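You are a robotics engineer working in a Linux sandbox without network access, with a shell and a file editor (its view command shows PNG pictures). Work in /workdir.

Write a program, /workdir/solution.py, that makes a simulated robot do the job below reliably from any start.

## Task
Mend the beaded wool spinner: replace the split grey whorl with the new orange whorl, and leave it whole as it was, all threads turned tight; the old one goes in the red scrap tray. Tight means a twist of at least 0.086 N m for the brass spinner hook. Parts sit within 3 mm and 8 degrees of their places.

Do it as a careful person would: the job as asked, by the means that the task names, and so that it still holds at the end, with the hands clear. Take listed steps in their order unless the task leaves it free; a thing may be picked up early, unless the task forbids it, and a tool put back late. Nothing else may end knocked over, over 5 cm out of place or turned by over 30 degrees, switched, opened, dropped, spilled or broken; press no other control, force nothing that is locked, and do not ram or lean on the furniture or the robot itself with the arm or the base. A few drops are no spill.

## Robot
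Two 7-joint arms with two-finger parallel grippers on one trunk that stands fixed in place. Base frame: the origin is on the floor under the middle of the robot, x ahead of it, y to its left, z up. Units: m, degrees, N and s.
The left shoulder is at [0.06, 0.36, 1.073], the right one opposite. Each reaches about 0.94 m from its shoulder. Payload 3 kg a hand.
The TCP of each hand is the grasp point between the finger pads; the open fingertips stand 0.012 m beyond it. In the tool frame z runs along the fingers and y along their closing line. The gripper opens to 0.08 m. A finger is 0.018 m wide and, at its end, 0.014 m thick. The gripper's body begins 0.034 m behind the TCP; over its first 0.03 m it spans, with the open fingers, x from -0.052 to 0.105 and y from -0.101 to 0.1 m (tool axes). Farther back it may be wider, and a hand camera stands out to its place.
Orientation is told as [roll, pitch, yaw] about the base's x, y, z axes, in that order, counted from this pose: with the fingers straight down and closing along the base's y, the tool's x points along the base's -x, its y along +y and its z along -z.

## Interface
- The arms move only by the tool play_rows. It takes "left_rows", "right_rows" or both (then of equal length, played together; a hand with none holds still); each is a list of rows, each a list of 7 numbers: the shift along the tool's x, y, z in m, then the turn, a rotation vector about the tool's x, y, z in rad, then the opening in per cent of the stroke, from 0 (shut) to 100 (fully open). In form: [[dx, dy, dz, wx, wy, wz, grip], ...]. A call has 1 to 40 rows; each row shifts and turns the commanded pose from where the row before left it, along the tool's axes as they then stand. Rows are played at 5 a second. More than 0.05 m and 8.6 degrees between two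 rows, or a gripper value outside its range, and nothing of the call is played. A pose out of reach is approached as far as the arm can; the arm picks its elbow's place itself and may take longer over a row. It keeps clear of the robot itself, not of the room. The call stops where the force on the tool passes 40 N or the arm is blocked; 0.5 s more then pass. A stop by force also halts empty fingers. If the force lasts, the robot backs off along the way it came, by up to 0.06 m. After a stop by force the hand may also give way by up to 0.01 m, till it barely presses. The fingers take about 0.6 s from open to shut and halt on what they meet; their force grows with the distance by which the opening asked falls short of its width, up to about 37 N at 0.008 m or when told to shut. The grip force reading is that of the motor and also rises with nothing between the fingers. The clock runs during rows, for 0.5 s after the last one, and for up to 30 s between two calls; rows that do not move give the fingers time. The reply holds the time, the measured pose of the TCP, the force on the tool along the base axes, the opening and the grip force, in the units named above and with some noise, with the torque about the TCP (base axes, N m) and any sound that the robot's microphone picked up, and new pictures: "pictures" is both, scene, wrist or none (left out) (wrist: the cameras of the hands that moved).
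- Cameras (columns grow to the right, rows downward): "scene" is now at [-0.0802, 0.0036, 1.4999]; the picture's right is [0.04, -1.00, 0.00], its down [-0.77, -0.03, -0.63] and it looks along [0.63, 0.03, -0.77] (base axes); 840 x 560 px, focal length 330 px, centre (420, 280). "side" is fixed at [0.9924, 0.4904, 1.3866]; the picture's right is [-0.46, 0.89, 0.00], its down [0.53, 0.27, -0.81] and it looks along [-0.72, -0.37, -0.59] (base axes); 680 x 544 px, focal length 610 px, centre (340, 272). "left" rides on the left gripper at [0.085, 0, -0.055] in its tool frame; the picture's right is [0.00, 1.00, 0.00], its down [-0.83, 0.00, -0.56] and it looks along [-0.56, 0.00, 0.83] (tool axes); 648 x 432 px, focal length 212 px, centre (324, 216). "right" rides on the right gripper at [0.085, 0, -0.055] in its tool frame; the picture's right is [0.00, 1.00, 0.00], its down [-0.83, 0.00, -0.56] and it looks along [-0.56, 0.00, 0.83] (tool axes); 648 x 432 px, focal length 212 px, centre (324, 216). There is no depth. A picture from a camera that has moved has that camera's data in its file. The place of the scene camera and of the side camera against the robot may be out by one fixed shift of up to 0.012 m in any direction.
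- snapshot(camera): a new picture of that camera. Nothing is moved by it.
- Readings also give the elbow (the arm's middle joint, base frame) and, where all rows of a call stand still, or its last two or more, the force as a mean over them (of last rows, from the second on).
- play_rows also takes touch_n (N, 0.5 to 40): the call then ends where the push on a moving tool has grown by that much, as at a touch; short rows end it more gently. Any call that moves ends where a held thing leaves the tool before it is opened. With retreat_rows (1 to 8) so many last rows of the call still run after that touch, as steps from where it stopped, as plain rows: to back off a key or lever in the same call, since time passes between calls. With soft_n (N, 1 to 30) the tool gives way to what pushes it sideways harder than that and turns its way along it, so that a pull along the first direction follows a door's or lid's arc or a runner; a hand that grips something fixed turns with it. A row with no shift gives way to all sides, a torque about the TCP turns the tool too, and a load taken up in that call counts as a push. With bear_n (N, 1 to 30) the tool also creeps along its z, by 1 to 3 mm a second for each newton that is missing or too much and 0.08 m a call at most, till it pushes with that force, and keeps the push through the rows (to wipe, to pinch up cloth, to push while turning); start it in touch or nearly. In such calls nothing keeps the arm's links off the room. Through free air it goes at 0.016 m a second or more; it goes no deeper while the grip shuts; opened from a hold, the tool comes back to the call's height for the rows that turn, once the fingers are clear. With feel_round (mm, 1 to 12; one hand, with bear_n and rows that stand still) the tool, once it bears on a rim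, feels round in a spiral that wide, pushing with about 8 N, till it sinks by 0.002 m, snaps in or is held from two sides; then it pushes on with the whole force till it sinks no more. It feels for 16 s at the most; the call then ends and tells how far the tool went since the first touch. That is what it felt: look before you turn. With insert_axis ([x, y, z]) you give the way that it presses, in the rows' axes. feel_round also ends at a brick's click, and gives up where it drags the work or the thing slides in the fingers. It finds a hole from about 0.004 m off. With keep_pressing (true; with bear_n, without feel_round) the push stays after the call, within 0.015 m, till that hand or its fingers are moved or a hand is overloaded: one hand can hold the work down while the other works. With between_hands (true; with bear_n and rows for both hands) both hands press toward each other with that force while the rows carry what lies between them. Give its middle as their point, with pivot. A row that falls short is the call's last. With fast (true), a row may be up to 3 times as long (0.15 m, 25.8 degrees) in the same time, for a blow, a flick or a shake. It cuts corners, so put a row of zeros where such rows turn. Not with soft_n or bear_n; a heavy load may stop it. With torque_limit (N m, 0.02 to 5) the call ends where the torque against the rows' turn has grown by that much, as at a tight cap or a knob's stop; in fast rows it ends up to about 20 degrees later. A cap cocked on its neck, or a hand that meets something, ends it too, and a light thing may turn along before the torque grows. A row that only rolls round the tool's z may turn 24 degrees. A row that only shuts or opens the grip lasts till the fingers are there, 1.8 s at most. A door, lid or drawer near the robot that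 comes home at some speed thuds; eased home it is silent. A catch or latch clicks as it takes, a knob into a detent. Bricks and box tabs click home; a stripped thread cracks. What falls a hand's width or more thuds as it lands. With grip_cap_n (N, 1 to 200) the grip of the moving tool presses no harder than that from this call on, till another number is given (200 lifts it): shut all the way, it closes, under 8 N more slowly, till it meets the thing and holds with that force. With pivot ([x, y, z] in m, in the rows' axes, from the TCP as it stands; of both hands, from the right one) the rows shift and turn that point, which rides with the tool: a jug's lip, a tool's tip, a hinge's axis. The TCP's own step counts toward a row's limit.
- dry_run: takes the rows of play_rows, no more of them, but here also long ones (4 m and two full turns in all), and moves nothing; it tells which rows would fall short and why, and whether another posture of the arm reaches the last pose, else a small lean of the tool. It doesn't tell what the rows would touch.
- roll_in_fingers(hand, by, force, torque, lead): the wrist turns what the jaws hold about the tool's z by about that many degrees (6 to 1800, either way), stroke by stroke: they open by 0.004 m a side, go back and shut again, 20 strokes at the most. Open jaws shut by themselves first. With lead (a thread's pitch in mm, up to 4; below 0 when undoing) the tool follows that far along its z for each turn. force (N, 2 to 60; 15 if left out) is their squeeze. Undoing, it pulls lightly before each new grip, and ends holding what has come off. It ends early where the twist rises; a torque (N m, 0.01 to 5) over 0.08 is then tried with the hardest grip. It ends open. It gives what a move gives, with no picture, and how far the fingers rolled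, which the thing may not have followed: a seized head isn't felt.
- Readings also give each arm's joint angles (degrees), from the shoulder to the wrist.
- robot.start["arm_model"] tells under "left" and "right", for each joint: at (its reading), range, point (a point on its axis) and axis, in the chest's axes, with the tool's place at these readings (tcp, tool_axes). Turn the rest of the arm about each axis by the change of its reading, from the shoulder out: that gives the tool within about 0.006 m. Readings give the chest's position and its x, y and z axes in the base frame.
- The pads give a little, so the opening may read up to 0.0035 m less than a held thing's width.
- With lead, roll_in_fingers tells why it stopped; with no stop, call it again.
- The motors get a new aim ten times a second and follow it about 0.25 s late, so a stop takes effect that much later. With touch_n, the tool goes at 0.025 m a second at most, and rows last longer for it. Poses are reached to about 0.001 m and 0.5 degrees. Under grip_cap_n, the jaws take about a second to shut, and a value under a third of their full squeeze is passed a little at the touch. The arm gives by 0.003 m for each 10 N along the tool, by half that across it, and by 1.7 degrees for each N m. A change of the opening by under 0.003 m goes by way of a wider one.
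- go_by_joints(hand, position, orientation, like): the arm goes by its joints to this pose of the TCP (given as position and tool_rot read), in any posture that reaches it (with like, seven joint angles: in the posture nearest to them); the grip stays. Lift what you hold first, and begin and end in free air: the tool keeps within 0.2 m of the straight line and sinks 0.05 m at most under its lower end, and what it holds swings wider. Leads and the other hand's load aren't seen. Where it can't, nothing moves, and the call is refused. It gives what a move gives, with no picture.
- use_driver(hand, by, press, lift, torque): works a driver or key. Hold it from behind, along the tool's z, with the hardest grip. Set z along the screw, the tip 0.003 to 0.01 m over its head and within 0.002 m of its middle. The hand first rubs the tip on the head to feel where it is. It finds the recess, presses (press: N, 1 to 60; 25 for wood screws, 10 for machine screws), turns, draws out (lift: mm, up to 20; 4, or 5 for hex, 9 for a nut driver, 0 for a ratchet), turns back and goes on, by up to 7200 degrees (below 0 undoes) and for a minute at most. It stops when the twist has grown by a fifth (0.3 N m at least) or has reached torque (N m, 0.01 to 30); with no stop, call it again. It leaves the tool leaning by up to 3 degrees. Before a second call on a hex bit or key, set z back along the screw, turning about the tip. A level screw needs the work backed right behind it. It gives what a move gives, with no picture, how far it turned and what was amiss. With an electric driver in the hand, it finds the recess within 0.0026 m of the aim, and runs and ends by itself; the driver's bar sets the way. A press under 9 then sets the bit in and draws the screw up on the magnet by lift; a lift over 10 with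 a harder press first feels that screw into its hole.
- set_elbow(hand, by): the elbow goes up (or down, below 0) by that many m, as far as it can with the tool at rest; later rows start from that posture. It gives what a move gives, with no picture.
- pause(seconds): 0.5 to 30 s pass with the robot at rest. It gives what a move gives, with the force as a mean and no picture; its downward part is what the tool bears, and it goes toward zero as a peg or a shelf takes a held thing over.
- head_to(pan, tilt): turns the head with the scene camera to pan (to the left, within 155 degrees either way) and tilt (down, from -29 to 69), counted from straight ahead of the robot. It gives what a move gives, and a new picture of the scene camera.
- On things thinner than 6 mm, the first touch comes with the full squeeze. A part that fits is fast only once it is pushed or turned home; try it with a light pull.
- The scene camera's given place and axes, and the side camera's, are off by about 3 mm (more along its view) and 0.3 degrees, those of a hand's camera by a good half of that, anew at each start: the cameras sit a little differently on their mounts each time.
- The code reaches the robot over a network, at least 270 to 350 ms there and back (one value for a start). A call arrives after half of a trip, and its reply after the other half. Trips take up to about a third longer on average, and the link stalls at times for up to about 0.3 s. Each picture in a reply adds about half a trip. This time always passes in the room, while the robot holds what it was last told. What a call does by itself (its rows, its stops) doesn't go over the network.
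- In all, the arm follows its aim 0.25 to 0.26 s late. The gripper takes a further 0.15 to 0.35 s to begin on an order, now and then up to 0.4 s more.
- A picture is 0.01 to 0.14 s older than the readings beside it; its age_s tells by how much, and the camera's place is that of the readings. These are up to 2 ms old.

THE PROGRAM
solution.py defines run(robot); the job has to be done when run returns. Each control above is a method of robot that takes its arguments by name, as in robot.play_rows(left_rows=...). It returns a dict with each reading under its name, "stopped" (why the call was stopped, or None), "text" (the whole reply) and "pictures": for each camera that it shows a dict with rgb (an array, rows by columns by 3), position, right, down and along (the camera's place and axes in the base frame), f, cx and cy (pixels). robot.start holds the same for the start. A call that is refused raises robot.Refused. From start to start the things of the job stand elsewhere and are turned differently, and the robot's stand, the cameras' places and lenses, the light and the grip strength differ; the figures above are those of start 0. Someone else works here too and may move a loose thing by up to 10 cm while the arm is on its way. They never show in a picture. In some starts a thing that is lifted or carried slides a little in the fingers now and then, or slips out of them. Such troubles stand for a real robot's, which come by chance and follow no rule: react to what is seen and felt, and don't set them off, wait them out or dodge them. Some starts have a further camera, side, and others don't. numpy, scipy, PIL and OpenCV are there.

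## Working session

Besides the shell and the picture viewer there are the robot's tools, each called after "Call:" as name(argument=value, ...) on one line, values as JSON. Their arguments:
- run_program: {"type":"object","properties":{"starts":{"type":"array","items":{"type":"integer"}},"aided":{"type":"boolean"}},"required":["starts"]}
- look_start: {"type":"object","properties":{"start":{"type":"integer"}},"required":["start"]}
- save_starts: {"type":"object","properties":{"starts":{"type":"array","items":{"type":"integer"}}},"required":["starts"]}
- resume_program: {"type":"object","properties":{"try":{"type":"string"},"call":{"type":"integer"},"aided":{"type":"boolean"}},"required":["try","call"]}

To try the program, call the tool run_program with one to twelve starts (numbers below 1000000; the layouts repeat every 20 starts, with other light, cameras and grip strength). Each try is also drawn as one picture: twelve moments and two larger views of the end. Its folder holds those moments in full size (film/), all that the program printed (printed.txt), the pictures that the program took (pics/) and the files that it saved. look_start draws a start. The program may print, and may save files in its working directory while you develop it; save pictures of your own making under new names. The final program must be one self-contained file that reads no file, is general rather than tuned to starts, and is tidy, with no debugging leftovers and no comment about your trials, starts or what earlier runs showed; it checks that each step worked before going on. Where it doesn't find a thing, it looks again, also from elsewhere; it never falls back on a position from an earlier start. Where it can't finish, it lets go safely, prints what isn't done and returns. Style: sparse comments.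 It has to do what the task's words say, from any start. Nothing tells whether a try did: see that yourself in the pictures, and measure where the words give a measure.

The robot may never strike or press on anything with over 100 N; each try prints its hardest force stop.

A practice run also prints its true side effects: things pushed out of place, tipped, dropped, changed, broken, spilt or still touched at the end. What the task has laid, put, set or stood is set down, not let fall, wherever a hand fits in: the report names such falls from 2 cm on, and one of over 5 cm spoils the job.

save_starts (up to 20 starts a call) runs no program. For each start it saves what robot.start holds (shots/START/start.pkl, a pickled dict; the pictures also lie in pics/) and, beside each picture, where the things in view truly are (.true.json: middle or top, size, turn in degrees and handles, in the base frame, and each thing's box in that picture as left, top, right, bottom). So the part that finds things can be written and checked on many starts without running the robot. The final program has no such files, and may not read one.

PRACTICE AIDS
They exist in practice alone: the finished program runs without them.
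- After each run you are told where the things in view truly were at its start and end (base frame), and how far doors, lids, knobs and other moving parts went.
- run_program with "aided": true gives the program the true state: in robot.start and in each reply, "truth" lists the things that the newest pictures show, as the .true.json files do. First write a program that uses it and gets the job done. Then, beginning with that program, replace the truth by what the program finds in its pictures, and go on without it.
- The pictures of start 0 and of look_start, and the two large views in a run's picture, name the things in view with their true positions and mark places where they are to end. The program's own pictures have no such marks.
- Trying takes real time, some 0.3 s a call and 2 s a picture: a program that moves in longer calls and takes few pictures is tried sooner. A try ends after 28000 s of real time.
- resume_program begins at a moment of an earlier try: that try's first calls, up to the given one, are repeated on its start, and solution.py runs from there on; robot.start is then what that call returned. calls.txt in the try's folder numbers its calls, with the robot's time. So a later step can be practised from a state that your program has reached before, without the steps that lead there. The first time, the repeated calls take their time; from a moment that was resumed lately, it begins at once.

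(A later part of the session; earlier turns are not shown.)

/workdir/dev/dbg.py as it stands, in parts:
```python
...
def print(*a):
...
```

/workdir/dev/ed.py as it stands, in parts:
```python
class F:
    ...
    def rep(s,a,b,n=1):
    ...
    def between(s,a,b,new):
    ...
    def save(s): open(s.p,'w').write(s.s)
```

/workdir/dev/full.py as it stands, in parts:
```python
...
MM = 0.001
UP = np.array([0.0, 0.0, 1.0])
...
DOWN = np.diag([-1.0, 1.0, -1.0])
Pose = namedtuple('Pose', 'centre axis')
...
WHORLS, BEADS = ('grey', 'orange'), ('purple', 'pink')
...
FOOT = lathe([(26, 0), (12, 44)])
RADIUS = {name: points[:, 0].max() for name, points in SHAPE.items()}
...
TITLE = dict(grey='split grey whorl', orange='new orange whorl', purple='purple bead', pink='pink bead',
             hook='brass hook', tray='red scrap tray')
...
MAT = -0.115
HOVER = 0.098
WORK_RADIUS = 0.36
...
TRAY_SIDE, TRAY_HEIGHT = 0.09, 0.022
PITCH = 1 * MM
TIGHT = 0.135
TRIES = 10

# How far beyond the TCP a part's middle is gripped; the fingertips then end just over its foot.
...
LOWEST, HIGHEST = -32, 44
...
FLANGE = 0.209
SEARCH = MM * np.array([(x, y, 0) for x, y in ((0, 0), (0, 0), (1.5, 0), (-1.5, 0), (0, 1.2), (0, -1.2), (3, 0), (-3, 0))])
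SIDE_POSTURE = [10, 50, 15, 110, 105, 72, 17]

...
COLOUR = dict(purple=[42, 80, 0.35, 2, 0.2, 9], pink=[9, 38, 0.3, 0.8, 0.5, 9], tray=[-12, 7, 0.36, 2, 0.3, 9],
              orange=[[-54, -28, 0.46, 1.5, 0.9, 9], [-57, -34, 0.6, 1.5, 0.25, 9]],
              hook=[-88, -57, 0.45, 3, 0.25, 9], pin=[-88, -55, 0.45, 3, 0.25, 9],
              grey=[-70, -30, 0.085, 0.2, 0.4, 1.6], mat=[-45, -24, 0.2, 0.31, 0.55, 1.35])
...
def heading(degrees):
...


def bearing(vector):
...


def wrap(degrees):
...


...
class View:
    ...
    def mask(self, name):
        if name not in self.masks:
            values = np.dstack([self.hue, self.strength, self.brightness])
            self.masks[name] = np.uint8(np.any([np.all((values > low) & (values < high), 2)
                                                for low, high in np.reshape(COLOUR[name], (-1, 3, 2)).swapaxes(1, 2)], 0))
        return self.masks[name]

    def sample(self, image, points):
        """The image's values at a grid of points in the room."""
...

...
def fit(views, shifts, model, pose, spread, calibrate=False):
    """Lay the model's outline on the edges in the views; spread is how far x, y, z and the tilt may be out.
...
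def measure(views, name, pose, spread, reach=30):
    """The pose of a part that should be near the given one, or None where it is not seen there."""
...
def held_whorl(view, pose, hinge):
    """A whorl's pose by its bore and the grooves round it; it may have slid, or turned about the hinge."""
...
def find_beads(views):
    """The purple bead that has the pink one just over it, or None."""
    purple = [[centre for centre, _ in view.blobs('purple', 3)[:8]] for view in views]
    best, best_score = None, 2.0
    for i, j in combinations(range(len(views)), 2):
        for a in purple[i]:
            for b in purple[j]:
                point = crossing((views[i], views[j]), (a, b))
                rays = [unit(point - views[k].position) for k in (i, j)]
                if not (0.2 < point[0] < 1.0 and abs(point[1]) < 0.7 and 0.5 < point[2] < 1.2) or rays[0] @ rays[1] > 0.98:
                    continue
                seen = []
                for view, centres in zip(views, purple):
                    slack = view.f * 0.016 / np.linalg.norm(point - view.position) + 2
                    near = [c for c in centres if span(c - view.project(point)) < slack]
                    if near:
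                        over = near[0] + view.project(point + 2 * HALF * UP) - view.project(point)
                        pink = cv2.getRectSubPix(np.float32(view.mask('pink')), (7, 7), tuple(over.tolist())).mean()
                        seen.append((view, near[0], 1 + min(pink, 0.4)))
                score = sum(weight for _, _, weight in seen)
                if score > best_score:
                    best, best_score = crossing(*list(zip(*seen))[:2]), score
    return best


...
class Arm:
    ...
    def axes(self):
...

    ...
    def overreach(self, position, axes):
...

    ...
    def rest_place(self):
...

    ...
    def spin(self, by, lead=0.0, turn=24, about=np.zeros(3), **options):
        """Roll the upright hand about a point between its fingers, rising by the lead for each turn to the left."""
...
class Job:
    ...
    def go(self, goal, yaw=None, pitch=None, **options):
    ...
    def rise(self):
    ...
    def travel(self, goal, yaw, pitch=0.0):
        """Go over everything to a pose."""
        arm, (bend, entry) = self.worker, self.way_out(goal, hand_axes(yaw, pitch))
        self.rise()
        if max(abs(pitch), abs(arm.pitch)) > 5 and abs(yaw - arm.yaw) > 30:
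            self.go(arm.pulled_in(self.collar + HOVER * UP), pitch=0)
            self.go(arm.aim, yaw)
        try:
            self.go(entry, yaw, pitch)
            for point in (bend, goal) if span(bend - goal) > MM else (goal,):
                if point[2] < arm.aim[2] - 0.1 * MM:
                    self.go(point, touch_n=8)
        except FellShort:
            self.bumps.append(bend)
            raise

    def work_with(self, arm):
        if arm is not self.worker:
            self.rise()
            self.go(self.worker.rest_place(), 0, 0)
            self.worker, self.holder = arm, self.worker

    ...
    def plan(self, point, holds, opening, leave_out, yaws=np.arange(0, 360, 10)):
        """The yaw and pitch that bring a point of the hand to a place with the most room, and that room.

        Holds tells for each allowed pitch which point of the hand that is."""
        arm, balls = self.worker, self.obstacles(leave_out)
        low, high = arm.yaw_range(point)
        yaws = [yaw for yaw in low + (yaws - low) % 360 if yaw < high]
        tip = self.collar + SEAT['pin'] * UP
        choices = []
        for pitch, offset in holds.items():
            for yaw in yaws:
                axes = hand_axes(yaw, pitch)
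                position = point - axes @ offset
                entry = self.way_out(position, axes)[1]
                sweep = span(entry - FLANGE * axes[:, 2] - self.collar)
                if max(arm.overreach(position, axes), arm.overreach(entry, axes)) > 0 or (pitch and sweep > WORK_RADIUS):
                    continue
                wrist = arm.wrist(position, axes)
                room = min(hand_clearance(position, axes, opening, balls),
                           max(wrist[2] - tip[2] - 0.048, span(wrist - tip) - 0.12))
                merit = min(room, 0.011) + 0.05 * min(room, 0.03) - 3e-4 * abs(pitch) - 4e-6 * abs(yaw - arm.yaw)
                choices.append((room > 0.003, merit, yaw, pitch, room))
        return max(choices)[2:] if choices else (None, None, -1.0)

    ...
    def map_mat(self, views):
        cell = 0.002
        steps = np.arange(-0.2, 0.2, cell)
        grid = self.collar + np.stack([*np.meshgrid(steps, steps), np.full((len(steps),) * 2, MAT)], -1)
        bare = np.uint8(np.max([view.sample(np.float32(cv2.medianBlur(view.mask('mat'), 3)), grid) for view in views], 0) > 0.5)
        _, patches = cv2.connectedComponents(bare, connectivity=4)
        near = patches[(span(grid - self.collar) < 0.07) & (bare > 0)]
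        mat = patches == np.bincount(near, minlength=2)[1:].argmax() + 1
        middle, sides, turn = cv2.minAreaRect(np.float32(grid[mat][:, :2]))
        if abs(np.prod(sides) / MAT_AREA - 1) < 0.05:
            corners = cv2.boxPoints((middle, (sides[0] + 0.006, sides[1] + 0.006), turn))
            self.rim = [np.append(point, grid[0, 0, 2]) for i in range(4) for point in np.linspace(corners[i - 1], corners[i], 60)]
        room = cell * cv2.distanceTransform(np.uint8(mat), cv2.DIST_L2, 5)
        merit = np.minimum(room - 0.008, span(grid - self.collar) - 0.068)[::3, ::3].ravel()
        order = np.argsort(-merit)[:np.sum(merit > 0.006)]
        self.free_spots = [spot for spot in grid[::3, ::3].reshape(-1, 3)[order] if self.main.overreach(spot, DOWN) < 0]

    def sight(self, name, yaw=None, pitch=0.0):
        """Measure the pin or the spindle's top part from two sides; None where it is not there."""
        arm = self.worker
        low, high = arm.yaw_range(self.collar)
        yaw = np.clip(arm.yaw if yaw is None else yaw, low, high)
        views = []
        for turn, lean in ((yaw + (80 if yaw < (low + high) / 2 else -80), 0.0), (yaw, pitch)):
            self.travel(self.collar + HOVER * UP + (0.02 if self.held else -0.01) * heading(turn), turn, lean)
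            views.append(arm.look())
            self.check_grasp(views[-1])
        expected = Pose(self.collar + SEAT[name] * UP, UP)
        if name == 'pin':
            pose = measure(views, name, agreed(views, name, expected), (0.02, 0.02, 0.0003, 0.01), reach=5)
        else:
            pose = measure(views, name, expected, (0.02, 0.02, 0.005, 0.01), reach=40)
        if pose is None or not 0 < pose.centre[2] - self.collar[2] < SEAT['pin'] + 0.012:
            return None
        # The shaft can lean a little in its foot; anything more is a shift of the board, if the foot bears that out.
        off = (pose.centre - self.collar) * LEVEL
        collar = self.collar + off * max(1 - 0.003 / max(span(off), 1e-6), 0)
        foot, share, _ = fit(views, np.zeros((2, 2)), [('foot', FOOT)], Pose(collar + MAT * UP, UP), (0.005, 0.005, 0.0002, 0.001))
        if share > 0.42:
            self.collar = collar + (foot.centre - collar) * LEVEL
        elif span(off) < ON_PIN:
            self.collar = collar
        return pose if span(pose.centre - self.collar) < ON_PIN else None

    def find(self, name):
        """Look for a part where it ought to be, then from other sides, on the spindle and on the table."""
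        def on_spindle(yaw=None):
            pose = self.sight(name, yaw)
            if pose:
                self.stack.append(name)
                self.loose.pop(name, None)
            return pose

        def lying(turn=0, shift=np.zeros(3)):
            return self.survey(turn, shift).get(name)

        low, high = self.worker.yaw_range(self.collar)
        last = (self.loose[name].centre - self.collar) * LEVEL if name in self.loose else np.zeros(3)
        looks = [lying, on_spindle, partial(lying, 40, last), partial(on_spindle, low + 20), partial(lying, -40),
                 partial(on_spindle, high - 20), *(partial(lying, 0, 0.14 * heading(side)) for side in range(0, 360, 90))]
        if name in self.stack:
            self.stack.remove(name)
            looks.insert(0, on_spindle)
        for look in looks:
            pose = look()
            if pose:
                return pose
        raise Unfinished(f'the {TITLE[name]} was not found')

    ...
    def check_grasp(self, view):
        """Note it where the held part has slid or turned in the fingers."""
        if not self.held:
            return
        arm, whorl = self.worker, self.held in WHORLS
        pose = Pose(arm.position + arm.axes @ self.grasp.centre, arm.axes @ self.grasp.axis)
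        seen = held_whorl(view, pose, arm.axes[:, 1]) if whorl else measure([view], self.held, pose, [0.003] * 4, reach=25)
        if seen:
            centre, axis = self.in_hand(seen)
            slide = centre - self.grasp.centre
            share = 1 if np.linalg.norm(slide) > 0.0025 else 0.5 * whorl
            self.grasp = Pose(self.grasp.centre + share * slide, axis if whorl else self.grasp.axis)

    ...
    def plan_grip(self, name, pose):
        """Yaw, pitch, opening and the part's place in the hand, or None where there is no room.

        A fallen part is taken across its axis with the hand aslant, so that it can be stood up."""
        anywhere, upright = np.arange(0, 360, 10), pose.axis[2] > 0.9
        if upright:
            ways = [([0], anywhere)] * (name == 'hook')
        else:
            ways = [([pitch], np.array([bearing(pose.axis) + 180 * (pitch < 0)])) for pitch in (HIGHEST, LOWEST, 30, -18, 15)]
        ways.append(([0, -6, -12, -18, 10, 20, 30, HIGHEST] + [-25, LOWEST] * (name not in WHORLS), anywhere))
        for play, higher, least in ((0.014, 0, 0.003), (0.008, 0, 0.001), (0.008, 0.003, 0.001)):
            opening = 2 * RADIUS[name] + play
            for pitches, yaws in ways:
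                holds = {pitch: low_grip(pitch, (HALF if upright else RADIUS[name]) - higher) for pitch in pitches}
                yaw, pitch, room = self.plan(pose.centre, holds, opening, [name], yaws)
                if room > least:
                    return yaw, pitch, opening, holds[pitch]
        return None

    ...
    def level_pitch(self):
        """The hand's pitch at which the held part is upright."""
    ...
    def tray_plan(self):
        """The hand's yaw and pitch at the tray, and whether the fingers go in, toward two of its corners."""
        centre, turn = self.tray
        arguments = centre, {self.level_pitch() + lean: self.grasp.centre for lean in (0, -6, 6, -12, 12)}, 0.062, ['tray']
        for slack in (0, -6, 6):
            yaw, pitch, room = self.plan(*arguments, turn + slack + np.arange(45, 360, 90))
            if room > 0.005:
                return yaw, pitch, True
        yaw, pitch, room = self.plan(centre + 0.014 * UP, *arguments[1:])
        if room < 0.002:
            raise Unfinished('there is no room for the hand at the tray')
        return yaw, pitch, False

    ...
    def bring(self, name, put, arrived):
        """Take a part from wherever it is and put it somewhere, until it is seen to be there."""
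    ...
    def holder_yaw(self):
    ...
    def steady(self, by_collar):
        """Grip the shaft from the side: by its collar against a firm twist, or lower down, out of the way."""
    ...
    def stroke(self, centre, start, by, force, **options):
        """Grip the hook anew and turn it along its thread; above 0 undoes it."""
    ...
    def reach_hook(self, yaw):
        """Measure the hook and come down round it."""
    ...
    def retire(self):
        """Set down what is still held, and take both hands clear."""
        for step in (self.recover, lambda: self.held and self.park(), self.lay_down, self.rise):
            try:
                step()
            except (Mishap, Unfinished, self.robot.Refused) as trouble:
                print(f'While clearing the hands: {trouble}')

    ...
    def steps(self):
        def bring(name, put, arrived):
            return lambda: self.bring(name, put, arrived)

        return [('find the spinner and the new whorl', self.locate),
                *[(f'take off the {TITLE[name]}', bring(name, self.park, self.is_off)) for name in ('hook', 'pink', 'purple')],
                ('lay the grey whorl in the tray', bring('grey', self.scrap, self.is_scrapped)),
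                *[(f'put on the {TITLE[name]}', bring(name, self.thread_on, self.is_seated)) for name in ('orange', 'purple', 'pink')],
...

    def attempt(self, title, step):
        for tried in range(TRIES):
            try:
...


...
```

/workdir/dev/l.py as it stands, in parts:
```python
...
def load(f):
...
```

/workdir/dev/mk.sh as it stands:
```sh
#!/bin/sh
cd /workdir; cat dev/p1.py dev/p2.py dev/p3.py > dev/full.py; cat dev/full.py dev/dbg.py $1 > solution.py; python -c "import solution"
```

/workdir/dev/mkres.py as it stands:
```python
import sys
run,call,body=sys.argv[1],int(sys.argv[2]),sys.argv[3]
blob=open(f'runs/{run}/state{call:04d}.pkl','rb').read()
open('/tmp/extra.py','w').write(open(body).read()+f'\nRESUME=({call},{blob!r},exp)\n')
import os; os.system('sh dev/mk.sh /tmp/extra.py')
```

Call:
resume_program(try="032_start120", call=519, aided=true)

```text
start 120: the program ran to its end; ended at 1150 s after 61 calls; force stops 0; side effects: sp shaft is still touched; sp hook is still touched; picture: runs/034_start120/film.png
truly, at the start (base frame, m): new orange whorl middle [0.488, 0.153, 0.755], turned 140.0 degrees; purple spinner bead middle [0.532, 0.112, 0.884], turned -135.0 degrees; pink spinner bead middle [0.532, 0.112, 0.898], turned -135.0 degrees; brass spinner hook middle [0.532, 0.112, 0.92], turned -135.0 degrees; split grey whorl middle [0.532, 0.112, 0.87], turned -135.0 degrees; red scrap tray inside top [0.625, 0.163, 0.752], turned -135.0 degrees; spinner shaft middle [0.532, 0.112, 0.83], turned -135.0 degrees; red scrap tray middle [0.625, 0.163, 0.759], turned -135.0 degrees; brown mending board middle [0.535, 0.115, 0.766], turned -135.0 degrees; yellow beaded t-shirt middle [0.813, 0.379, 0.762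], its own corners (two of the hem, then the upper outer ends) [[0.741, 0.386, 0.756], [0.765, 0.407, 0.741], [0.795, 0.356, 0.741], [0.848, 0.49, 0.741]], the middle of its top edge [0.848, 0.366, 0.744], 23% lying open
truly, at the end (base frame, m): new orange whorl middle [0.53, 0.113, 0.87], turned 122.0 degrees; purple spinner bead middle [0.53, 0.113, 0.884], turned -70.0 degrees; pink spinner bead middle [0.53, 0.113, 0.898], turned 59.0 degrees; brass spinner hook middle [0.53, 0.112, 0.92], turned 75.0 degrees; split grey whorl middle [0.625, 0.164, 0.759], turned -146.0 degrees; red scrap tray inside top [0.624, 0.164, 0.752], turned -135.0 degrees; spinner shaft middle [0.53, 0.112, 0.83], turned -163.0 degrees; brown mending board middle [0.533, 0.114, 0.766], turned -135.0 degrees; red scrap tray middle [0.624, 0.164, 0.759], turned -135.0 degrees; yellow beaded t-shirt middle [0.813, 0.379, 0.762], its own corners (two of the hem, then the upper outer ends) [[0.741, 0.386, 0.756], [0.765, 0.407, 0.741], [0.795, 0.356, 0.741], [0.848, 0.49, 0.741]], the middle of its top edge [0.848, 0.366, 0.744], 23% lying open
start rel -90.0
by 9.9 limit 0.086 rate 0.25: stopped in row 7 ( meas 1.4 Mz -0.01 rel -89.0
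by 20 limit None rate 2:  meas 21.2 Mz -0.03 rel -72.0
by -19.9 limit 0.05 rate 0.5: stopped in row 3 ( meas 20.8 Mz 0.01 rel -73.0
by -19.9 limit 0.07 rate 0.5: stopped in row 3 ( meas 20.3 Mz -0.01 rel -73.0
by -19.9 limit 0.086 rate 0.5: stopped in row 7 ( meas 17.6 Mz -0.02 rel -76.0
by -19.9 limit 0.11 rate 0.5: stopped in row 13  meas 12.2 Mz -0.01 rel -82.0
by -19.9 limit 0.135 rate 0.5: stopped in row 17  meas 4.6 Mz -0.02 rel -89.0
by -19.9 limit 0.135 rate 0.5: stopped in row 4 ( meas 3.8 Mz 0.0 rel -89.0
by -19.9 limit 0.18 rate 0.5:  meas -15.8 Mz 0.1 rel -104.0
by -19.9 limit 0.18 rate 0.5:  meas -35.9 Mz 0.09 rel -109.0
by -19.9 limit 0.18 rate 0.5:  meas -56.1 Mz 0.12 rel -113.0
by -19.9 limit 0.25 rate 0.5:  meas -75.7 Mz 0.12 rel -117.0
by -19.9 limit 0.25 rate 0.5:  meas -96.1 Mz 0.1 rel -121.0
by -19.9 limit 0.25 rate 0.5:  meas -115.8 Mz 0.09 rel -122.0
by 9.9 limit 0.086 rate 0.25: stopped in row 5 ( meas -115.3 Mz -0.01 rel -122.0

calls 580 pics 18 sim 1149.8 real 364
```

```bash
cd /workdir; cat > /tmp/undo.py <<'EOF'
def exp(j):
    arm, middle = j.worker, j.holder_yaw()
    out = []
    def rel():
        r = arm.call('snapshot', camera='left'); T = {t['name']: t for t in r['truth']}
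        return wrap(T['brass spinner hook']['yaw'] - T['spinner shaft']['yaw'])
    j.travel(j.collar + HOVER * UP, middle)
    j.steady(by_collar=True)
    centre = j.reach_hook(middle - 30)
    out.append(f'start rel {rel()}')
    j.stroke(centre, middle - 30, 0, 200)
    y0 = bearing(arm.axes[:, 1])
    def turn(by, limit, rate, look=True):
        s = arm.spin(by, PITCH, turn=rate, **({'torque_limit': limit} if limit else {}))
        out.append(f"by {by} limit {limit} rate {rate}: {(s or '')[:18]} meas {wrap(bearing(arm.axes[:, 1]) - y0):.1f} Mz {arm.readings['left_moment'][2]} {arm.readings['right_moment'][2]} rel {rel() if look else ''}")
        return s
    for limit in (0.07, 0.086, 0.1, 0.11, 0.12, 0.135):
        turn(-9.9, limit, 0.5)
        arm.call('pause', seconds=2)
    turn(80, None, 4)
    arm.call('pause', seconds=2)
    for limit in (0.02, 0.03, 0.04, 0.05, 0.06, 0.07, 0.086, 0.1, 0.11, 0.12, 0.135, 0.15, 0.165):
        for _ in range(4):
            if turn(-19.9, limit, 0.5): break
        arm.call('pause', seconds=2)
    _b.print('\n'.join(out))
EOF
python dev/mkres.py 032_start120 23 /tmp/undo.py
```

```text
(no output)
```

Call:
resume_program(try="032_start120", call=23, aided=true)

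```text
start 120: the program ran to its end; ended at 241 s after 81 calls; force stops 0; side effects: sp shaft is still touched; sp hook is still touched; picture: runs/035_start120/film.png
truly, at the start (base frame, m): new orange whorl middle [0.488, 0.153, 0.755], turned 140.0 degrees; purple spinner bead middle [0.532, 0.112, 0.884], turned -135.0 degrees; pink spinner bead middle [0.532, 0.112, 0.898], turned -135.0 degrees; brass spinner hook middle [0.532, 0.112, 0.92], turned -135.0 degrees; split grey whorl middle [0.532, 0.112, 0.87], turned -135.0 degrees; red scrap tray inside top [0.625, 0.163, 0.752], turned -135.0 degrees; spinner shaft middle [0.532, 0.112, 0.83], turned -135.0 degrees; red scrap tray middle [0.625, 0.163, 0.759], turned -135.0 degrees; brown mending board middle [0.535, 0.115, 0.766], turned -135.0 degrees; yellow beaded t-shirt middle [0.813, 0.379, 0.762], its own corners (two of the hem, then the upper outer ends) [[0.741, 0.386, 0.756], [0.765, 0.407, 0.741], [0.795, 0.356, 0.741], [0.848, 0.49, 0.741]], the middle of its top edge [0.848, 0.366, 0.744], 23% lying open
truly, at the end (base frame, m): new orange whorl middle [0.488, 0.153, 0.755], turned 140.0 degrees; purple spinner bead middle [0.532, 0.113, 0.884], turned -152.0 degrees; pink spinner bead middle [0.532, 0.113, 0.898], turned -156.0 degrees; brass spinner hook middle [0.532, 0.113, 0.92], turned -162.0 degrees; split grey whorl middle [0.532, 0.113, 0.87], turned -148.0 degrees; red scrap tray inside top [0.625, 0.163, 0.752], turned -135.0 degrees; spinner shaft middle [0.532, 0.112, 0.83], turned -144.0 degrees; brown mending board middle [0.535, 0.115, 0.766], turned -135.0 degrees; red scrap tray middle [0.625, 0.163, 0.759], turned -135.0 degrees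; yellow beaded t-shirt middle [0.813, 0.379, 0.762], its own corners (two of the hem, then the upper outer ends) [[0.741, 0.386, 0.756], [0.765, 0.407, 0.741], [0.795, 0.356, 0.741], [0.848, 0.49, 0.741]], the middle of its top edge [0.848, 0.366, 0.744], 23% lying open
start rel 0.0
by -9.9 limit 0.07 rate 0.5: stopped in row 3 ( meas -0.4 Mz 0.0 0.01 rel 0.0
by -9.9 limit 0.086 rate 0.5: stopped in row 3 ( meas -0.8 Mz 0.03 -0.01 rel -1.0
by -9.9 limit 0.1 rate 0.5: stopped in row 3 ( meas -1.9 Mz 0.07 -0.04 rel -2.0
by -9.9 limit 0.11 rate 0.5: stopped in row 16  meas -9.4 Mz -0.01 0.0 rel -8.0
by -9.9 limit 0.12 rate 0.5: stopped in row 20  meas -18.1 Mz 0.0 0.01 rel -13.0
by -9.9 limit 0.135 rate 0.5: stopped in row 8 ( meas -21.1 Mz -0.07 0.06 rel -15.0
by 80 limit None rate 4:  meas 59.0 Mz 0.0 0.01 rel 60.0
by -19.9 limit 0.02 rate 0.5: stopped in row 40  meas 39.5 Mz 0.01 0.01 rel 41.0
by -19.9 limit 0.03 rate 0.5: stopped in row 35  meas 22.4 Mz 0.02 0.0 rel 24.0
by -19.9 limit 0.04 rate 0.5: stopped in row 16  meas 14.8 Mz -0.02 -0.02 rel 16.0
by -19.9 limit 0.05 rate 0.5: stopped in row 12  meas 10.0 Mz -0.08 0.02 rel 11.0
by -19.9 limit 0.06 rate 0.5: stopped in row 3 ( meas 9.4 Mz -0.04 -0.01 rel 11.0
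by -19.9 limit 0.07 rate 0.5: stopped in row 4 ( meas 8.6 Mz -0.02 -0.04 rel 10.0
by -19.9 limit 0.086 rate 0.5: stopped in row 16  meas 1.7 Mz -0.05 0.03 rel 3.0
by -19.9 limit 0.1 rate 0.5: stopped in row 6 ( meas -0.7 Mz 0.03 -0.02 rel 1.0
by -19.9 limit 0.11 rate 0.5: stopped in row 15  meas -7.5 Mz -0.02 0.06 rel -5.0
by -19.9 limit 0.12 rate 0.5: stopped in row 4 ( meas -8.3 Mz -0.06 0.06 rel -6.0
by -19.9 limit 0.135 rate 0.5: stopped in row 4 ( meas -9.6 Mz -0.02 0.04 rel -7.0
by -19.9 limit 0.15 rate 0.5: stopped in row 25  meas -21.1 Mz 0.02 0.0 rel -16.0
by -19.9 limit 0.165 rate 0.5: stopped in row 5 ( meas -22.5 Mz 0.01 0.02 rel -18.0

calls 104 pics 23 sim 241.2 real 340
```

```bash
cd /workdir; grep -n -B8 -A8 "Could not" runs/032_start124/log.txt | cut -c1-260; cat runs/032_start124/printed.txt | tail -5; grep -l "held thing left" runs/*/log.txt | head -30
```

```text
46-  #212 sight(grey,None) -> P([0.5668 0.0048 0.8692] [-0.   0.1]) [grey [0.567, 0.005, 0.87] y-133.0 t0] collar [0.5668 0.0048]
47-#212 t394.0 > draw_off(grey,P([0.5668 0.0048 0.8692] [-0.   0.1]))
48-  #222 note_grasp(grey,P([0.5668 0.0048 0.8692] [-0.   0.1])) -> None [grey [0.567, 0.004, 0.87] y-132.0 t0] grasp [-5.3704  0.     11.5709] lp 2.0 w 0.0522
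49-#223 t413.9 > scrap()
50-  #223 tray_plan() -> (0.0000,2.0002,True) 
51-  !! #227 in hand grey off [5.2 0.3 1.7] tilt 2 pitch 2 w 0.0521
52-  ## #233 stop left stopped in row 5 (left hand): the held thing left the tool;  p [0.6587, 0.0545, 0.7816] rot [0.0, 2.2, -0.3] F_tool [-0.6 -0.1  0.4] M_tool [-0.01  0.   -0.01] collar_tool [ 0.0947 -0.0501 -0.0772] up_tool [ 0.0384  0.     -0.9993]
53-  !! #233 t433.9 play_rows ['stopped in row 5 (left hand): the held thing left the tool; the commanded pose is now the measured one']
54:Could not lay the grey whorl in the tray: it is no longer in the fingers. Trying again.
55-#234 t435.4 > bring(grey,scrap,is_scrapped)
56-  #242 survey {'orange': [0.557, -0.097], 'hook': [0.469, -0.033], 'pink': [0.606, 0.124], 'purple': [0.494, -0.074], 'grey': [0.659, 0.062]} tray ([0.6603 0.0563 0.7584],45) spots 169 seen ['grey', 'orange', 'purple', 'pink', 'hook']
57-#242 t448.6 > bring(orange,thread_on,is_seated)
58-  #248 survey {'orange': [0.557, -0.098], 'hook': [0.469, -0.033], 'pink': [0.607, 0.124], 'purple': [0.493, -0.075], 'grey': [0.659, 0.063]} tray ([0.6603 0.0563 0.7584],45) spots 163 seen ['grey', 'orange', 'purple', 'pink', 'hook']
59-#248 t459.2 > pick_up(orange,P([ 0.5567 -0.0976  0.7559] [ 0. -0.]))
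60-  #248 plan_grip(orange,P([ 0.5567 -0.0976  0.7559] [ 0. -0.])) -> (-50.0000,0,0.0682,[-0.    -0.     0.007]) 
61-  #263 note_grasp(orange,P([ 0.5552 -0.0958  0.7566] [-0.  0.])) -> None [orange [0.556, -0.097, 0.756] y-91.0 t3] grasp [-1.0558  0.      7.4868] lp 3.0 w 0.0527
62-#264 t486.3 > thread_on()
The spinner is mended.

calls 512 pics 106 sim 966.8 real 1701
runs/021_start51/log.txt
runs/021_start55/log.txt
runs/028_start108/log.txt
runs/030_start110/log.txt
runs/032_start124/log.txt
```

View /workdir/runs/032_start124/film.png

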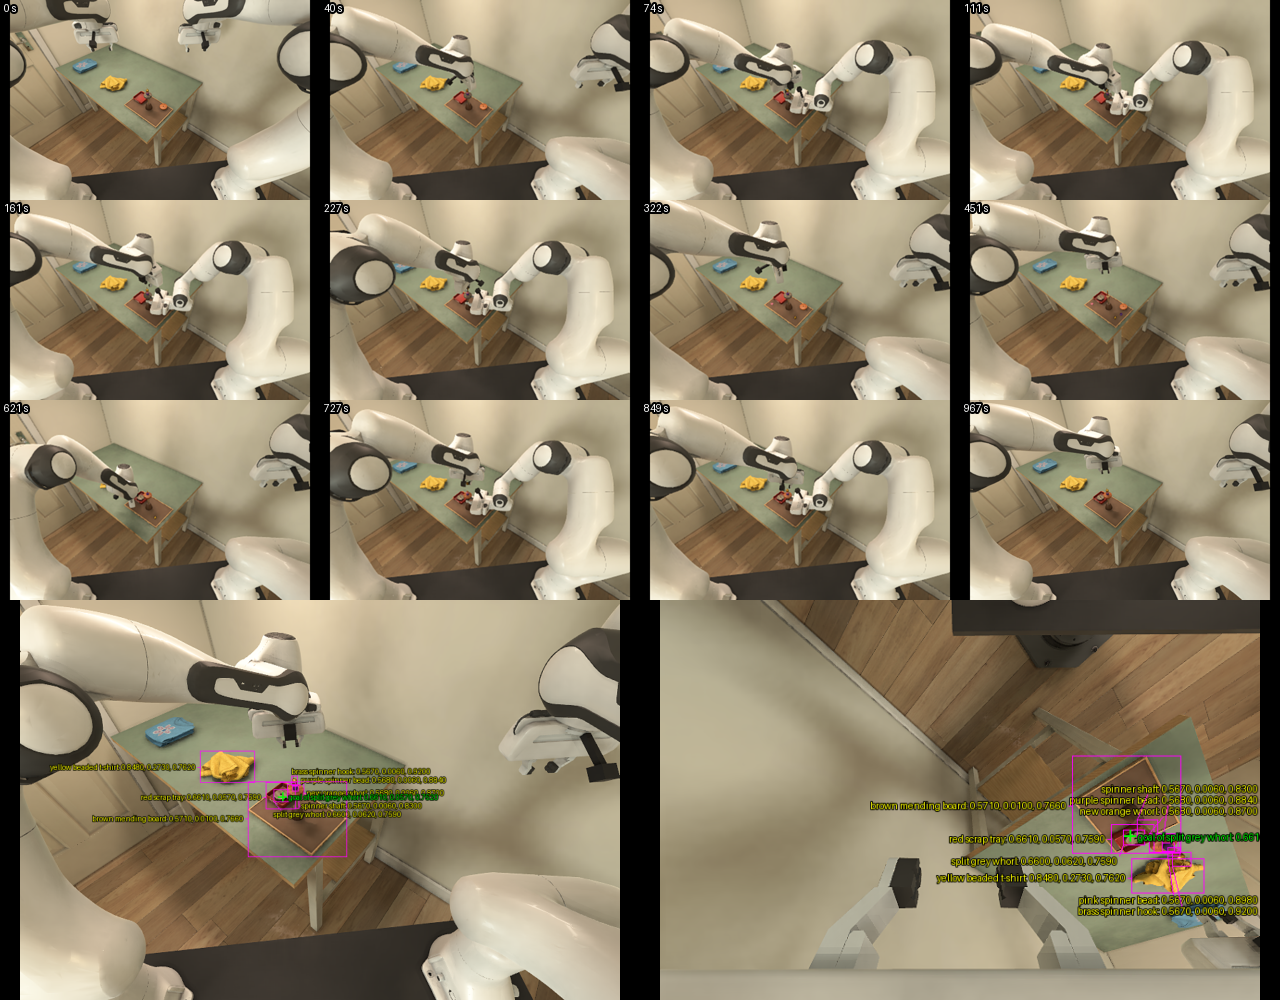

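```bash
cd /workdir; ls runs/032_start124/q02[23]*; cat dev/q.py; cat > /tmp/a.py <<'EOF'
import pickle, sys, glob, numpy as np
sys.path.insert(0,'dev'); from full import *
np.set_printoptions(suppress=True, precision=1)
for f in sorted(glob.glob('runs/032_start124/q02[23]*.pkl')):
    q=pickle.load(open(f,'rb')); r=q['readings']
    A=Rotation.from_euler('xyz', r['left_tool_rot'], degrees=True).as_matrix() @ DOWN
    T={t['name']:t for t in q['truth']}
    g=T.get('split grey whorl')
    print(f[-9:], q['held'], q['grasp'] and q['grasp'][0]*1e3, g and ((np.array(g['centre'])-r['left_position'])@A*1e3, g['tilt']), r['left_gripper_width'])
EOF
python /tmp/a.py; grep -h "note_grasp(\(grey\|orange\)" runs/032*/log.txt | sed -E 's/.*note_grasp\((\w+),.*(grasp \[.*)/\1 \2/'
```

```text
runs/032_start124/q0222.pkl
runs/032_start124/q0227.pkl
runs/032_start124/q0232.pkl
runs/032_start124/q0238.pkl
import sys,glob,pickle; sys.path.insert(0,'dev')
import view,numpy as np,cv2
def files(d,a,b): return [f for f in sorted(glob.glob(f'runs/{d}/q*.pkl')) if a<=int(f[-8:-4])<=b]
if __name__=='__main__':
    T=[]
    for spec in sys.argv[2:]:
        d,a,b=spec.split(':')
        for f in files(d,int(a),int(b)):
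            D,p=view.load(f); im=p['rgb'].copy()
            if sys.argv[1]=='c': im=view.crop(p,(324.,270.),(216,216),2)
            elif sys.argv[1]=='m': im=view.crop(p,(324.,230.),(400,320),1.2)
            cv2.putText(im,f[5:-4],(4,14),0,.45,(255,255,255),1); T.append(im)
    view.sheet(T,4 if sys.argv[1] in 'cm' else 3,'pics/v.png')
q0222.pkl None [-1.  0.  7.] (array([ 0.6, -0.1,  7.9]), 0) 0.0522
q0227.pkl grey [-5.4  0.  11.6] (array([-0.2,  0.3, 13.3]), 2) 0.0521
q0232.pkl grey [-0.2  0.  13.7] (array([-0.2, -0.4, 13.1]), 2) 0.0521
q0238.pkl None [-0.   0.  13.6] (array([-151.1,   26. ,  263.3]), 0) 0.0269
grey grasp [-3.234   0.      9.6436] lp -0.0 w 0.0525
orange grasp [-0.1792  0.      7.4621] lp -0.1 w 0.0526
grey grasp [-0.3336  0.      8.3077] lp -0.6 w 0.0527
orange grasp [2.0947 0.     8.9992] lp -12.0 w 0.0522
grey grasp [0.1885 0.     7.8835] lp -0.7 w 0.0529
orange grasp [0.2141 0.     7.7288] lp -6.3 w 0.0524
grey grasp [-0.5132  0.      8.8716] lp 0.3 w 0.0531
orange grasp [0.6745 0.     8.4256] lp -6.0 w 0.0527
grey grasp [-5.3704  0.     11.5709] lp 2.0 w 0.0522
orange grasp [-1.0558  0.      7.4868] lp 3.0 w 0.0527
grey grasp [-0.1947  0.      7.6042] lp 0.1 w 0.0527
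orange grasp [-0.9081  0.      6.5008] lp -0.2 w 0.0522
grey grasp [-0.0438  0.      8.0967] lp 0.2 w 0.0531
orange grasp [0.6166 0.     8.3127] lp -11.9 w 0.0525
grey grasp [-0.4421 -0.      8.1731] lp 0.8 w 0.0525
orange grasp [0.7275 0.     8.0892] lp -6.0 w 0.0525
grey grasp [-0.7795  0.      8.5034] lp 0.4 w 0.053
orange grasp [1.7321 0.     8.4267] lp -12.2 w 0.0532
grey grasp [-0.526   0.      8.0239] lp 0.3 w 0.0531
orange grasp [-0.7921  0.      7.7873] lp 0.0 w 0.0529
grey grasp [0.4203 0.     7.4903] lp 0.0 w 0.0523
orange grasp [2.1385 0.     7.8222] lp -12.2 w 0.0529
grey grasp [-0.2362  0.      8.9033] lp -0.3 w 0.0524
orange grasp [-2.0162  0.      8.4347] lp 0.2 w 0.0524
```

```bash
cd /workdir; cat > /tmp/a.py <<'EOF'
import pickle, sys, glob, numpy as np
sys.path.insert(0,'dev'); from full import *
np.set_printoptions(suppress=True, precision=1)
KEY = dict(hook='brass spinner hook', pink='pink spinner bead', purple='purple spinner bead', grey='split grey whorl', orange='new orange whorl')
for d in sorted(glob.glob('runs/02[1-8]_*')+glob.glob('runs/032_*')):
    fs=sorted(glob.glob(d+'/q*.pkl'))
    if len(fs)<30: continue
    log=open(d+'/log.txt').read()
    if 'DROP' in log: continue
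    prev=None; out=[]; last=None
    for f in fs:
        q=pickle.load(open(f,'rb')); r=q.get('readings')
        if not r or not q.get('truth'): continue
        A=Rotation.from_euler('xyz', r['left_tool_rot'], degrees=True).as_matrix() @ DOWN
        T={t['name']:t for t in q['truth']}
        cur=None
        if r['left_gripper_width']>0.01 and r['left_finger_force']>8:
            for n,k in KEY.items():
                if k in T:
                    loc=(np.array(T[k]['centre'])-r['left_position'])@A*1e3
                    if n=='hook': loc[2]+=8
                    if abs(loc[0])<12 and abs(loc[1])<4 and -2<loc[2]<17 and abs(r['left_gripper_width']-2*RADIUS[n])<0.005: cur=(n,loc,T[k]['tilt'])
        if cur and prev and cur[0]==prev[0] and np.linalg.norm(cur[1]-prev[1])>2.2: out.append(f"{f[-8:-4]} {cur[0]} {prev[1][[0,2]]}->{cur[1][[0,2]]}")
        prev=cur
    print(d[5:], 'LOST' * log.count('no longer in the fingers'), '; '.join(out))
EOF
python /tmp/a.py
```

```text
021_start43  0149 pink [-0.6  7.5]->[-0.7  9.9]
021_start46 LOST 
021_start48  
021_start49  
021_start50  
021_start51 LOST 
021_start55 LOST 0140 hook [1.  6.8]->[0.5 9.2]; 0325 pink [-1.   4.1]->[-1.5  1.9]
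021_start57  0317 orange [3.4 7.7]->[ 2.8 11.2]
021_start59  
021_start64  
021_start65  
021_start74  0244 orange [-0.3  9. ]->[ 0.  13.4]; 0503 pink [-0.1  7.7]->[-0.2 10.9]
023_start46  0237 purple [-0.1  7.9]->[-1.3  5.7]
025_start46  
025_start55  
025_start59  0247 orange [-0.2  6.5]->[-0.4  9.5]
025_start74  0185 purple [-0.6  8. ]->[ 0.2 10.2]; 0547 orange [0.1 6.5]->[ 0.2 12. ]
028_start100  
028_start101  
028_start102  
028_start103  
028_start104  
028_start105  
028_start106  
028_start107  
028_start108 LOST 0297 purple [0.6 8.2]->[ 0.6 14.2]
028_start109  0150 pink [0.7 7.8]->[ 0.3 11. ]
028_start112  0389 hook [0.4 7.5]->[ 0.3 10.8]
028_start119  
032_start102  
032_start120  0222 grey [-1.5  8. ]->[-2.4 10.3]; 0270 orange [1.3 9.5]->[ 2.7 11.6]
032_start121  
032_start123  
032_start124 LOST 0227 grey [0.6 7.9]->[-0.2 13.3]
032_start125  
032_start126  0162 pink [0.8 8.1]->[-0.7 10.3]
032_start127  
032_start128  0186 purple [-0.3  6.8]->[-0.8 10.1]
032_start132  0351 pink [-0.5  8.6]->[-0.7 11.7]
032_start138  
032_start139  
```

```bash
cd /workdir; cat dev/ed.py; for i in 1 2 3; do cp dev/p$i.py dev/p${i}_v5.bak; done; awk 'length>120 {print FILENAME":"FNR": "length}' dev/p1.py dev/p2.py dev/p3.py; python -m pyflakes dev/full.py 2>&1 | head; python - <<'EOF'
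import re,ast
s=open('/workdir/dev/full.py').read()
t=ast.parse(s)
names=set()
for n in ast.walk(t):
    if isinstance(n,(ast.FunctionDef,ast.ClassDef)): names.add(n.name)
    if isinstance(n,ast.Name) and isinstance(n.ctx,ast.Store): names.add(n.id)
    if isinstance(n,ast.Attribute) and isinstance(n.ctx,ast.Store): names.add(n.attr)
    if isinstance(n,ast.alias): names.add(n.asname or n.name)
print([n for n in names if len(re.findall(r'\b'+re.escape(n)+r'\b',s))<2])
EOF
```

```text
class F:
    def __init__(s,p): s.p=p; s.s=open(p).read()
    def rep(s,a,b,n=1):
        assert s.s.count(a)==n,(a,s.s.count(a)); s.s=s.s.replace(a,b)
    def between(s,a,b,new):
        i=s.s.index(a); j=s.s.index(b,i+1) if b else len(s.s); s.s=s.s[:i]+new+s.s[j:]
    def save(s): open(s.p,'w').write(s.s)
dev/p1.py:60: 123
dev/p1.py:159: 122
dev/p1.py:343: 123
dev/p3.py:102: 121
dev/p3.py:206: 128
dev/p3.py:213: 131
dev/p3.py:239: 131
dev/p3.py:261: 122
dev/p3.py:302: 123
dev/p3.py:330: 126
dev/p3.py:421: 123
dev/p3.py:710: 127
dev/p3.py:712: 135
python3.13: No module named pyflakes
[]
```

```bash
cd /workdir; cat > /tmp/e.py <<'EOF'
import sys; sys.path.insert(0,'dev')
from ed import F
f=F('dev/p1.py')
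f.rep("""SEARCH = MM * np.array([(x, y, 0) for x, y in ((0, 0), (0, 0), (1.5, 0), (-1.5, 0), (0, 1.2), (0, -1.2), (3, 0), (-3, 0))])
""","""SEARCH = MM * np.array([(0, 0, 0), (0, 0, 0), (1.5, 0, 0), (-1.5, 0, 0), (0, 1.2, 0), (0, -1.2, 0),
                        (3, 0, 0), (-3, 0, 0)])
""")
f.rep("""            self.masks[name] = np.uint8(np.any([np.all((values > low) & (values < high), 2)
                                                for low, high in np.reshape(COLOUR[name], (-1, 3, 2)).swapaxes(1, 2)], 0))
""","""            bounds = np.reshape(COLOUR[name], (-1, 3, 2)).swapaxes(1, 2)
            inside = [np.all((values > low) & (values < high), 2) for low, high in bounds]
            self.masks[name] = np.uint8(np.any(inside, 0))
""")
f.rep("""                if not (0.2 < point[0] < 1.0 and abs(point[1]) < 0.7 and 0.5 < point[2] < 1.2) or rays[0] @ rays[1] > 0.98:
""","""                in_front = 0.2 < point[0] < 1.0 and abs(point[1]) < 0.7 and 0.5 < point[2] < 1.2
                if not in_front or rays[0] @ rays[1] > 0.98:
""")
f.rep("""PITCH = 1 * MM
TIGHT = 0.135
""","""PITCH = 1 * MM
# The twist at which turning stops, with a margin over the 0.086 N m that counts as tight.
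TIGHT = 0.135
""")
f.save()
f=F('dev/p3.py')
f.rep("""                if max(arm.overreach(position, axes), arm.overreach(entry, axes)) > 0 or (pitch and sweep > WORK_RADIUS):
""","""                too_far = max(arm.overreach(position, axes), arm.overreach(entry, axes)) > 0
                if too_far or (pitch and sweep > WORK_RADIUS):
""")
f.rep("""        bare = np.uint8(np.max([view.sample(np.float32(cv2.medianBlur(view.mask('mat'), 3)), grid) for view in views], 0) > 0.5)
""","""        shares = [view.sample(np.float32(cv2.medianBlur(view.mask('mat'), 3)), grid) for view in views]
        bare = np.uint8(np.max(shares, 0) > 0.5)
""")
f.rep("""        mat = patches == np.bincount(near, minlength=2)[1:].argmax() + 1
""","""        if not near.size:
            return
        mat = patches == np.bincount(near).argmax()
""")
f.rep("""            self.rim = [np.append(point, grid[0, 0, 2]) for i in range(4) for point in np.linspace(corners[i - 1], corners[i], 60)]
""","""            self.rim = [np.append(point, grid[0, 0, 2])
                        for i in range(4) for point in np.linspace(corners[i - 1], corners[i], 60)]
""")
f.rep("""        foot, share, _ = fit(views, np.zeros((2, 2)), [('foot', FOOT)], Pose(collar + MAT * UP, UP), (0.005, 0.005, 0.0002, 0.001))
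""","""        foot, share, _ = fit(views, np.zeros((2, 2)), [('foot', FOOT)], Pose(collar + MAT * UP, UP),
                             (0.005, 0.005, 0.0002, 0.001))
""")
f.rep("""                 partial(on_spindle, high - 20), *(partial(lying, 0, 0.14 * heading(side)) for side in range(0, 360, 90))]
""","""                 partial(on_spindle, high - 20)]
        looks += [partial(lying, 0, 0.14 * heading(side)) for side in range(0, 360, 90)]
""")
f.rep("""        self.loose.pop(name, None)
        if name in WHORLS:
            self.check_grasp(view)
""","""        if self.loose.pop(name, None) and name in WHORLS:
            self.check_grasp(view)
""")
f.rep("""        seen = held_whorl(view, pose, arm.axes[:, 1]) if whorl else measure([view], self.held, pose, [0.003] * 4, reach=25)
""","""        if whorl:
            seen = held_whorl(view, pose, arm.axes[:, 1])
        else:
            seen = measure([view], self.held, pose, [0.003] * 4, reach=25)
""")
f.rep("""            ways = [([pitch], np.array([bearing(pose.axis) + 180 * (pitch < 0)])) for pitch in (HIGHEST, LOWEST, 30, -18, 15)]
""","""            ways = [([pitch], np.array([bearing(pose.axis) + 180 * (pitch < 0)]))
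                    for pitch in (HIGHEST, LOWEST, 30, -18, 15)]
""")
f.rep("""        arguments = centre, {self.level_pitch() + lean: self.grasp.centre for lean in (0, -6, 6, -12, 12)}, 0.062, ['tray']
        for slack in (0, -6, 6):
            yaw, pitch, room = self.plan(*arguments, turn + slack + np.arange(45, 360, 90))
""","""        holds = {self.level_pitch() + lean: self.grasp.centre for lean in (0, -6, 6, -12, 12)}
        for slack in (0, -6, 6):
            yaw, pitch, room = self.plan(centre, holds, 0.062, ['tray'], turn + slack + np.arange(45, 360, 90))
""")
f.rep("self.plan(centre + 0.014 * UP, *arguments[1:])","self.plan(centre + 0.014 * UP, holds, 0.062, ['tray'])")
f.between("        return [('find the spinner and","    def attempt(","""        lay_in_tray = bring('grey', self.scrap, self.is_scrapped)
        return [('find the spinner and the new whorl', self.locate),
                *[(f'take off the {TITLE[name]}', bring(name, self.park, self.is_off))
                  for name in ('hook', 'pink', 'purple')],
                ('lay the grey whorl in the tray', lay_in_tray),
                *[(f'put on the {TITLE[name]}', bring(name, self.thread_on, self.is_seated))
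                  for name in ('orange', 'purple', 'pink')],
                ('screw on the hook', bring('hook', self.screw_on, self.is_seated)),
                ('tighten the hook', self.tighten),
                ('stand the spinner upright', self.straighten),
                ('see that the grey whorl lies in the tray', lay_in_tray)]

""")
f.rep("""            self.rise()
            self.go(self.worker.rest_place(), 0, 0)
            self.worker, self.holder = arm, self.worker
""","""            self.go_to_rest()
            self.worker, self.holder = arm, self.worker
""")
f.rep("""    def work_with(self, arm):
""","""    def go_to_rest(self):
        self.rise()
        self.go(self.worker.rest_place(), 0, 0)

    def work_with(self, arm):
""")
f.rep("self.lay_down, self.rise):","self.lay_down, self.go_to_rest):")
f.save()
EOF
python /tmp/e.py; sh dev/mk.sh; awk 'length>120 {print FILENAME":"FNR": "length}' dev/full.py; grep -n "def retire" -A 75 dev/full.py
```

```text
1213:    def retire(self):
1214-        """Set down what is still held, and take both hands clear."""
1215-        for step in (self.recover, lambda: self.held and self.park(), self.lay_down, self.go_to_rest):
1216-            try:
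1217-                step()
1218-            except (Mishap, Unfinished, self.robot.Refused) as trouble:
1219-                print(f'While clearing the hands: {trouble}')
1220-
1221-    def lay_down(self):
1222-        if self.held:
1223-            self.touch(self.worker.aim - 0.25 * UP, 3, 0.003)
1224-            self.let_go()
1225-
1226-    def steps(self):
1227-        def bring(name, put, arrived):
1228-            return lambda: self.bring(name, put, arrived)
1229-
1230-        lay_in_tray = bring('grey', self.scrap, self.is_scrapped)
1231-        return [('find the spinner and the new whorl', self.locate),
1232-                *[(f'take off the {TITLE[name]}', bring(name, self.park, self.is_off))
1233-                  for name in ('hook', 'pink', 'purple')],
1234-                ('lay the grey whorl in the tray', lay_in_tray),
1235-                *[(f'put on the {TITLE[name]}', bring(name, self.thread_on, self.is_seated))
1236-                  for name in ('orange', 'purple', 'pink')],
1237-                ('screw on the hook', bring('hook', self.screw_on, self.is_seated)),
1238-                ('tighten the hook', self.tighten),
1239-                ('stand the spinner upright', self.straighten),
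1240-                ('see that the grey whorl lies in the tray', lay_in_tray)]
1241-
1242-    def attempt(self, title, step):
1243-        for tried in range(TRIES):
1244-            try:
1245-                if tried:
1246-                    self.recover()
1247-                return step()
1248-            except (Mishap, self.robot.Refused) as mishap:
1249-                print(f'Could not {title}: {mishap}. Trying again.')
1250-        raise Unfinished(f'could not {title}')
1251-
1252-
1253-def run(robot):
1254-    job = Job(robot)
1255-    to_do = job.steps()
1256-    try:
1257-        while to_do:
1258-            job.attempt(*to_do[0])
1259-            to_do.pop(0)
1260-    except (Mishap, Unfinished, robot.Refused) as trouble:
1261-        print(f'Stopped: {trouble}. Not done: {"; ".join(title for title, _ in to_do)}.')
1262-    else:
1263-        print('The spinner is mended.')
1264-    finally:
1265-        job.retire()
```

```bash
cd /workdir; cp dev/full.py solution.py; md5sum solution.py
```

```text
ffd7a30d4faf351331f164e1ce51c7a7  solution.py
```

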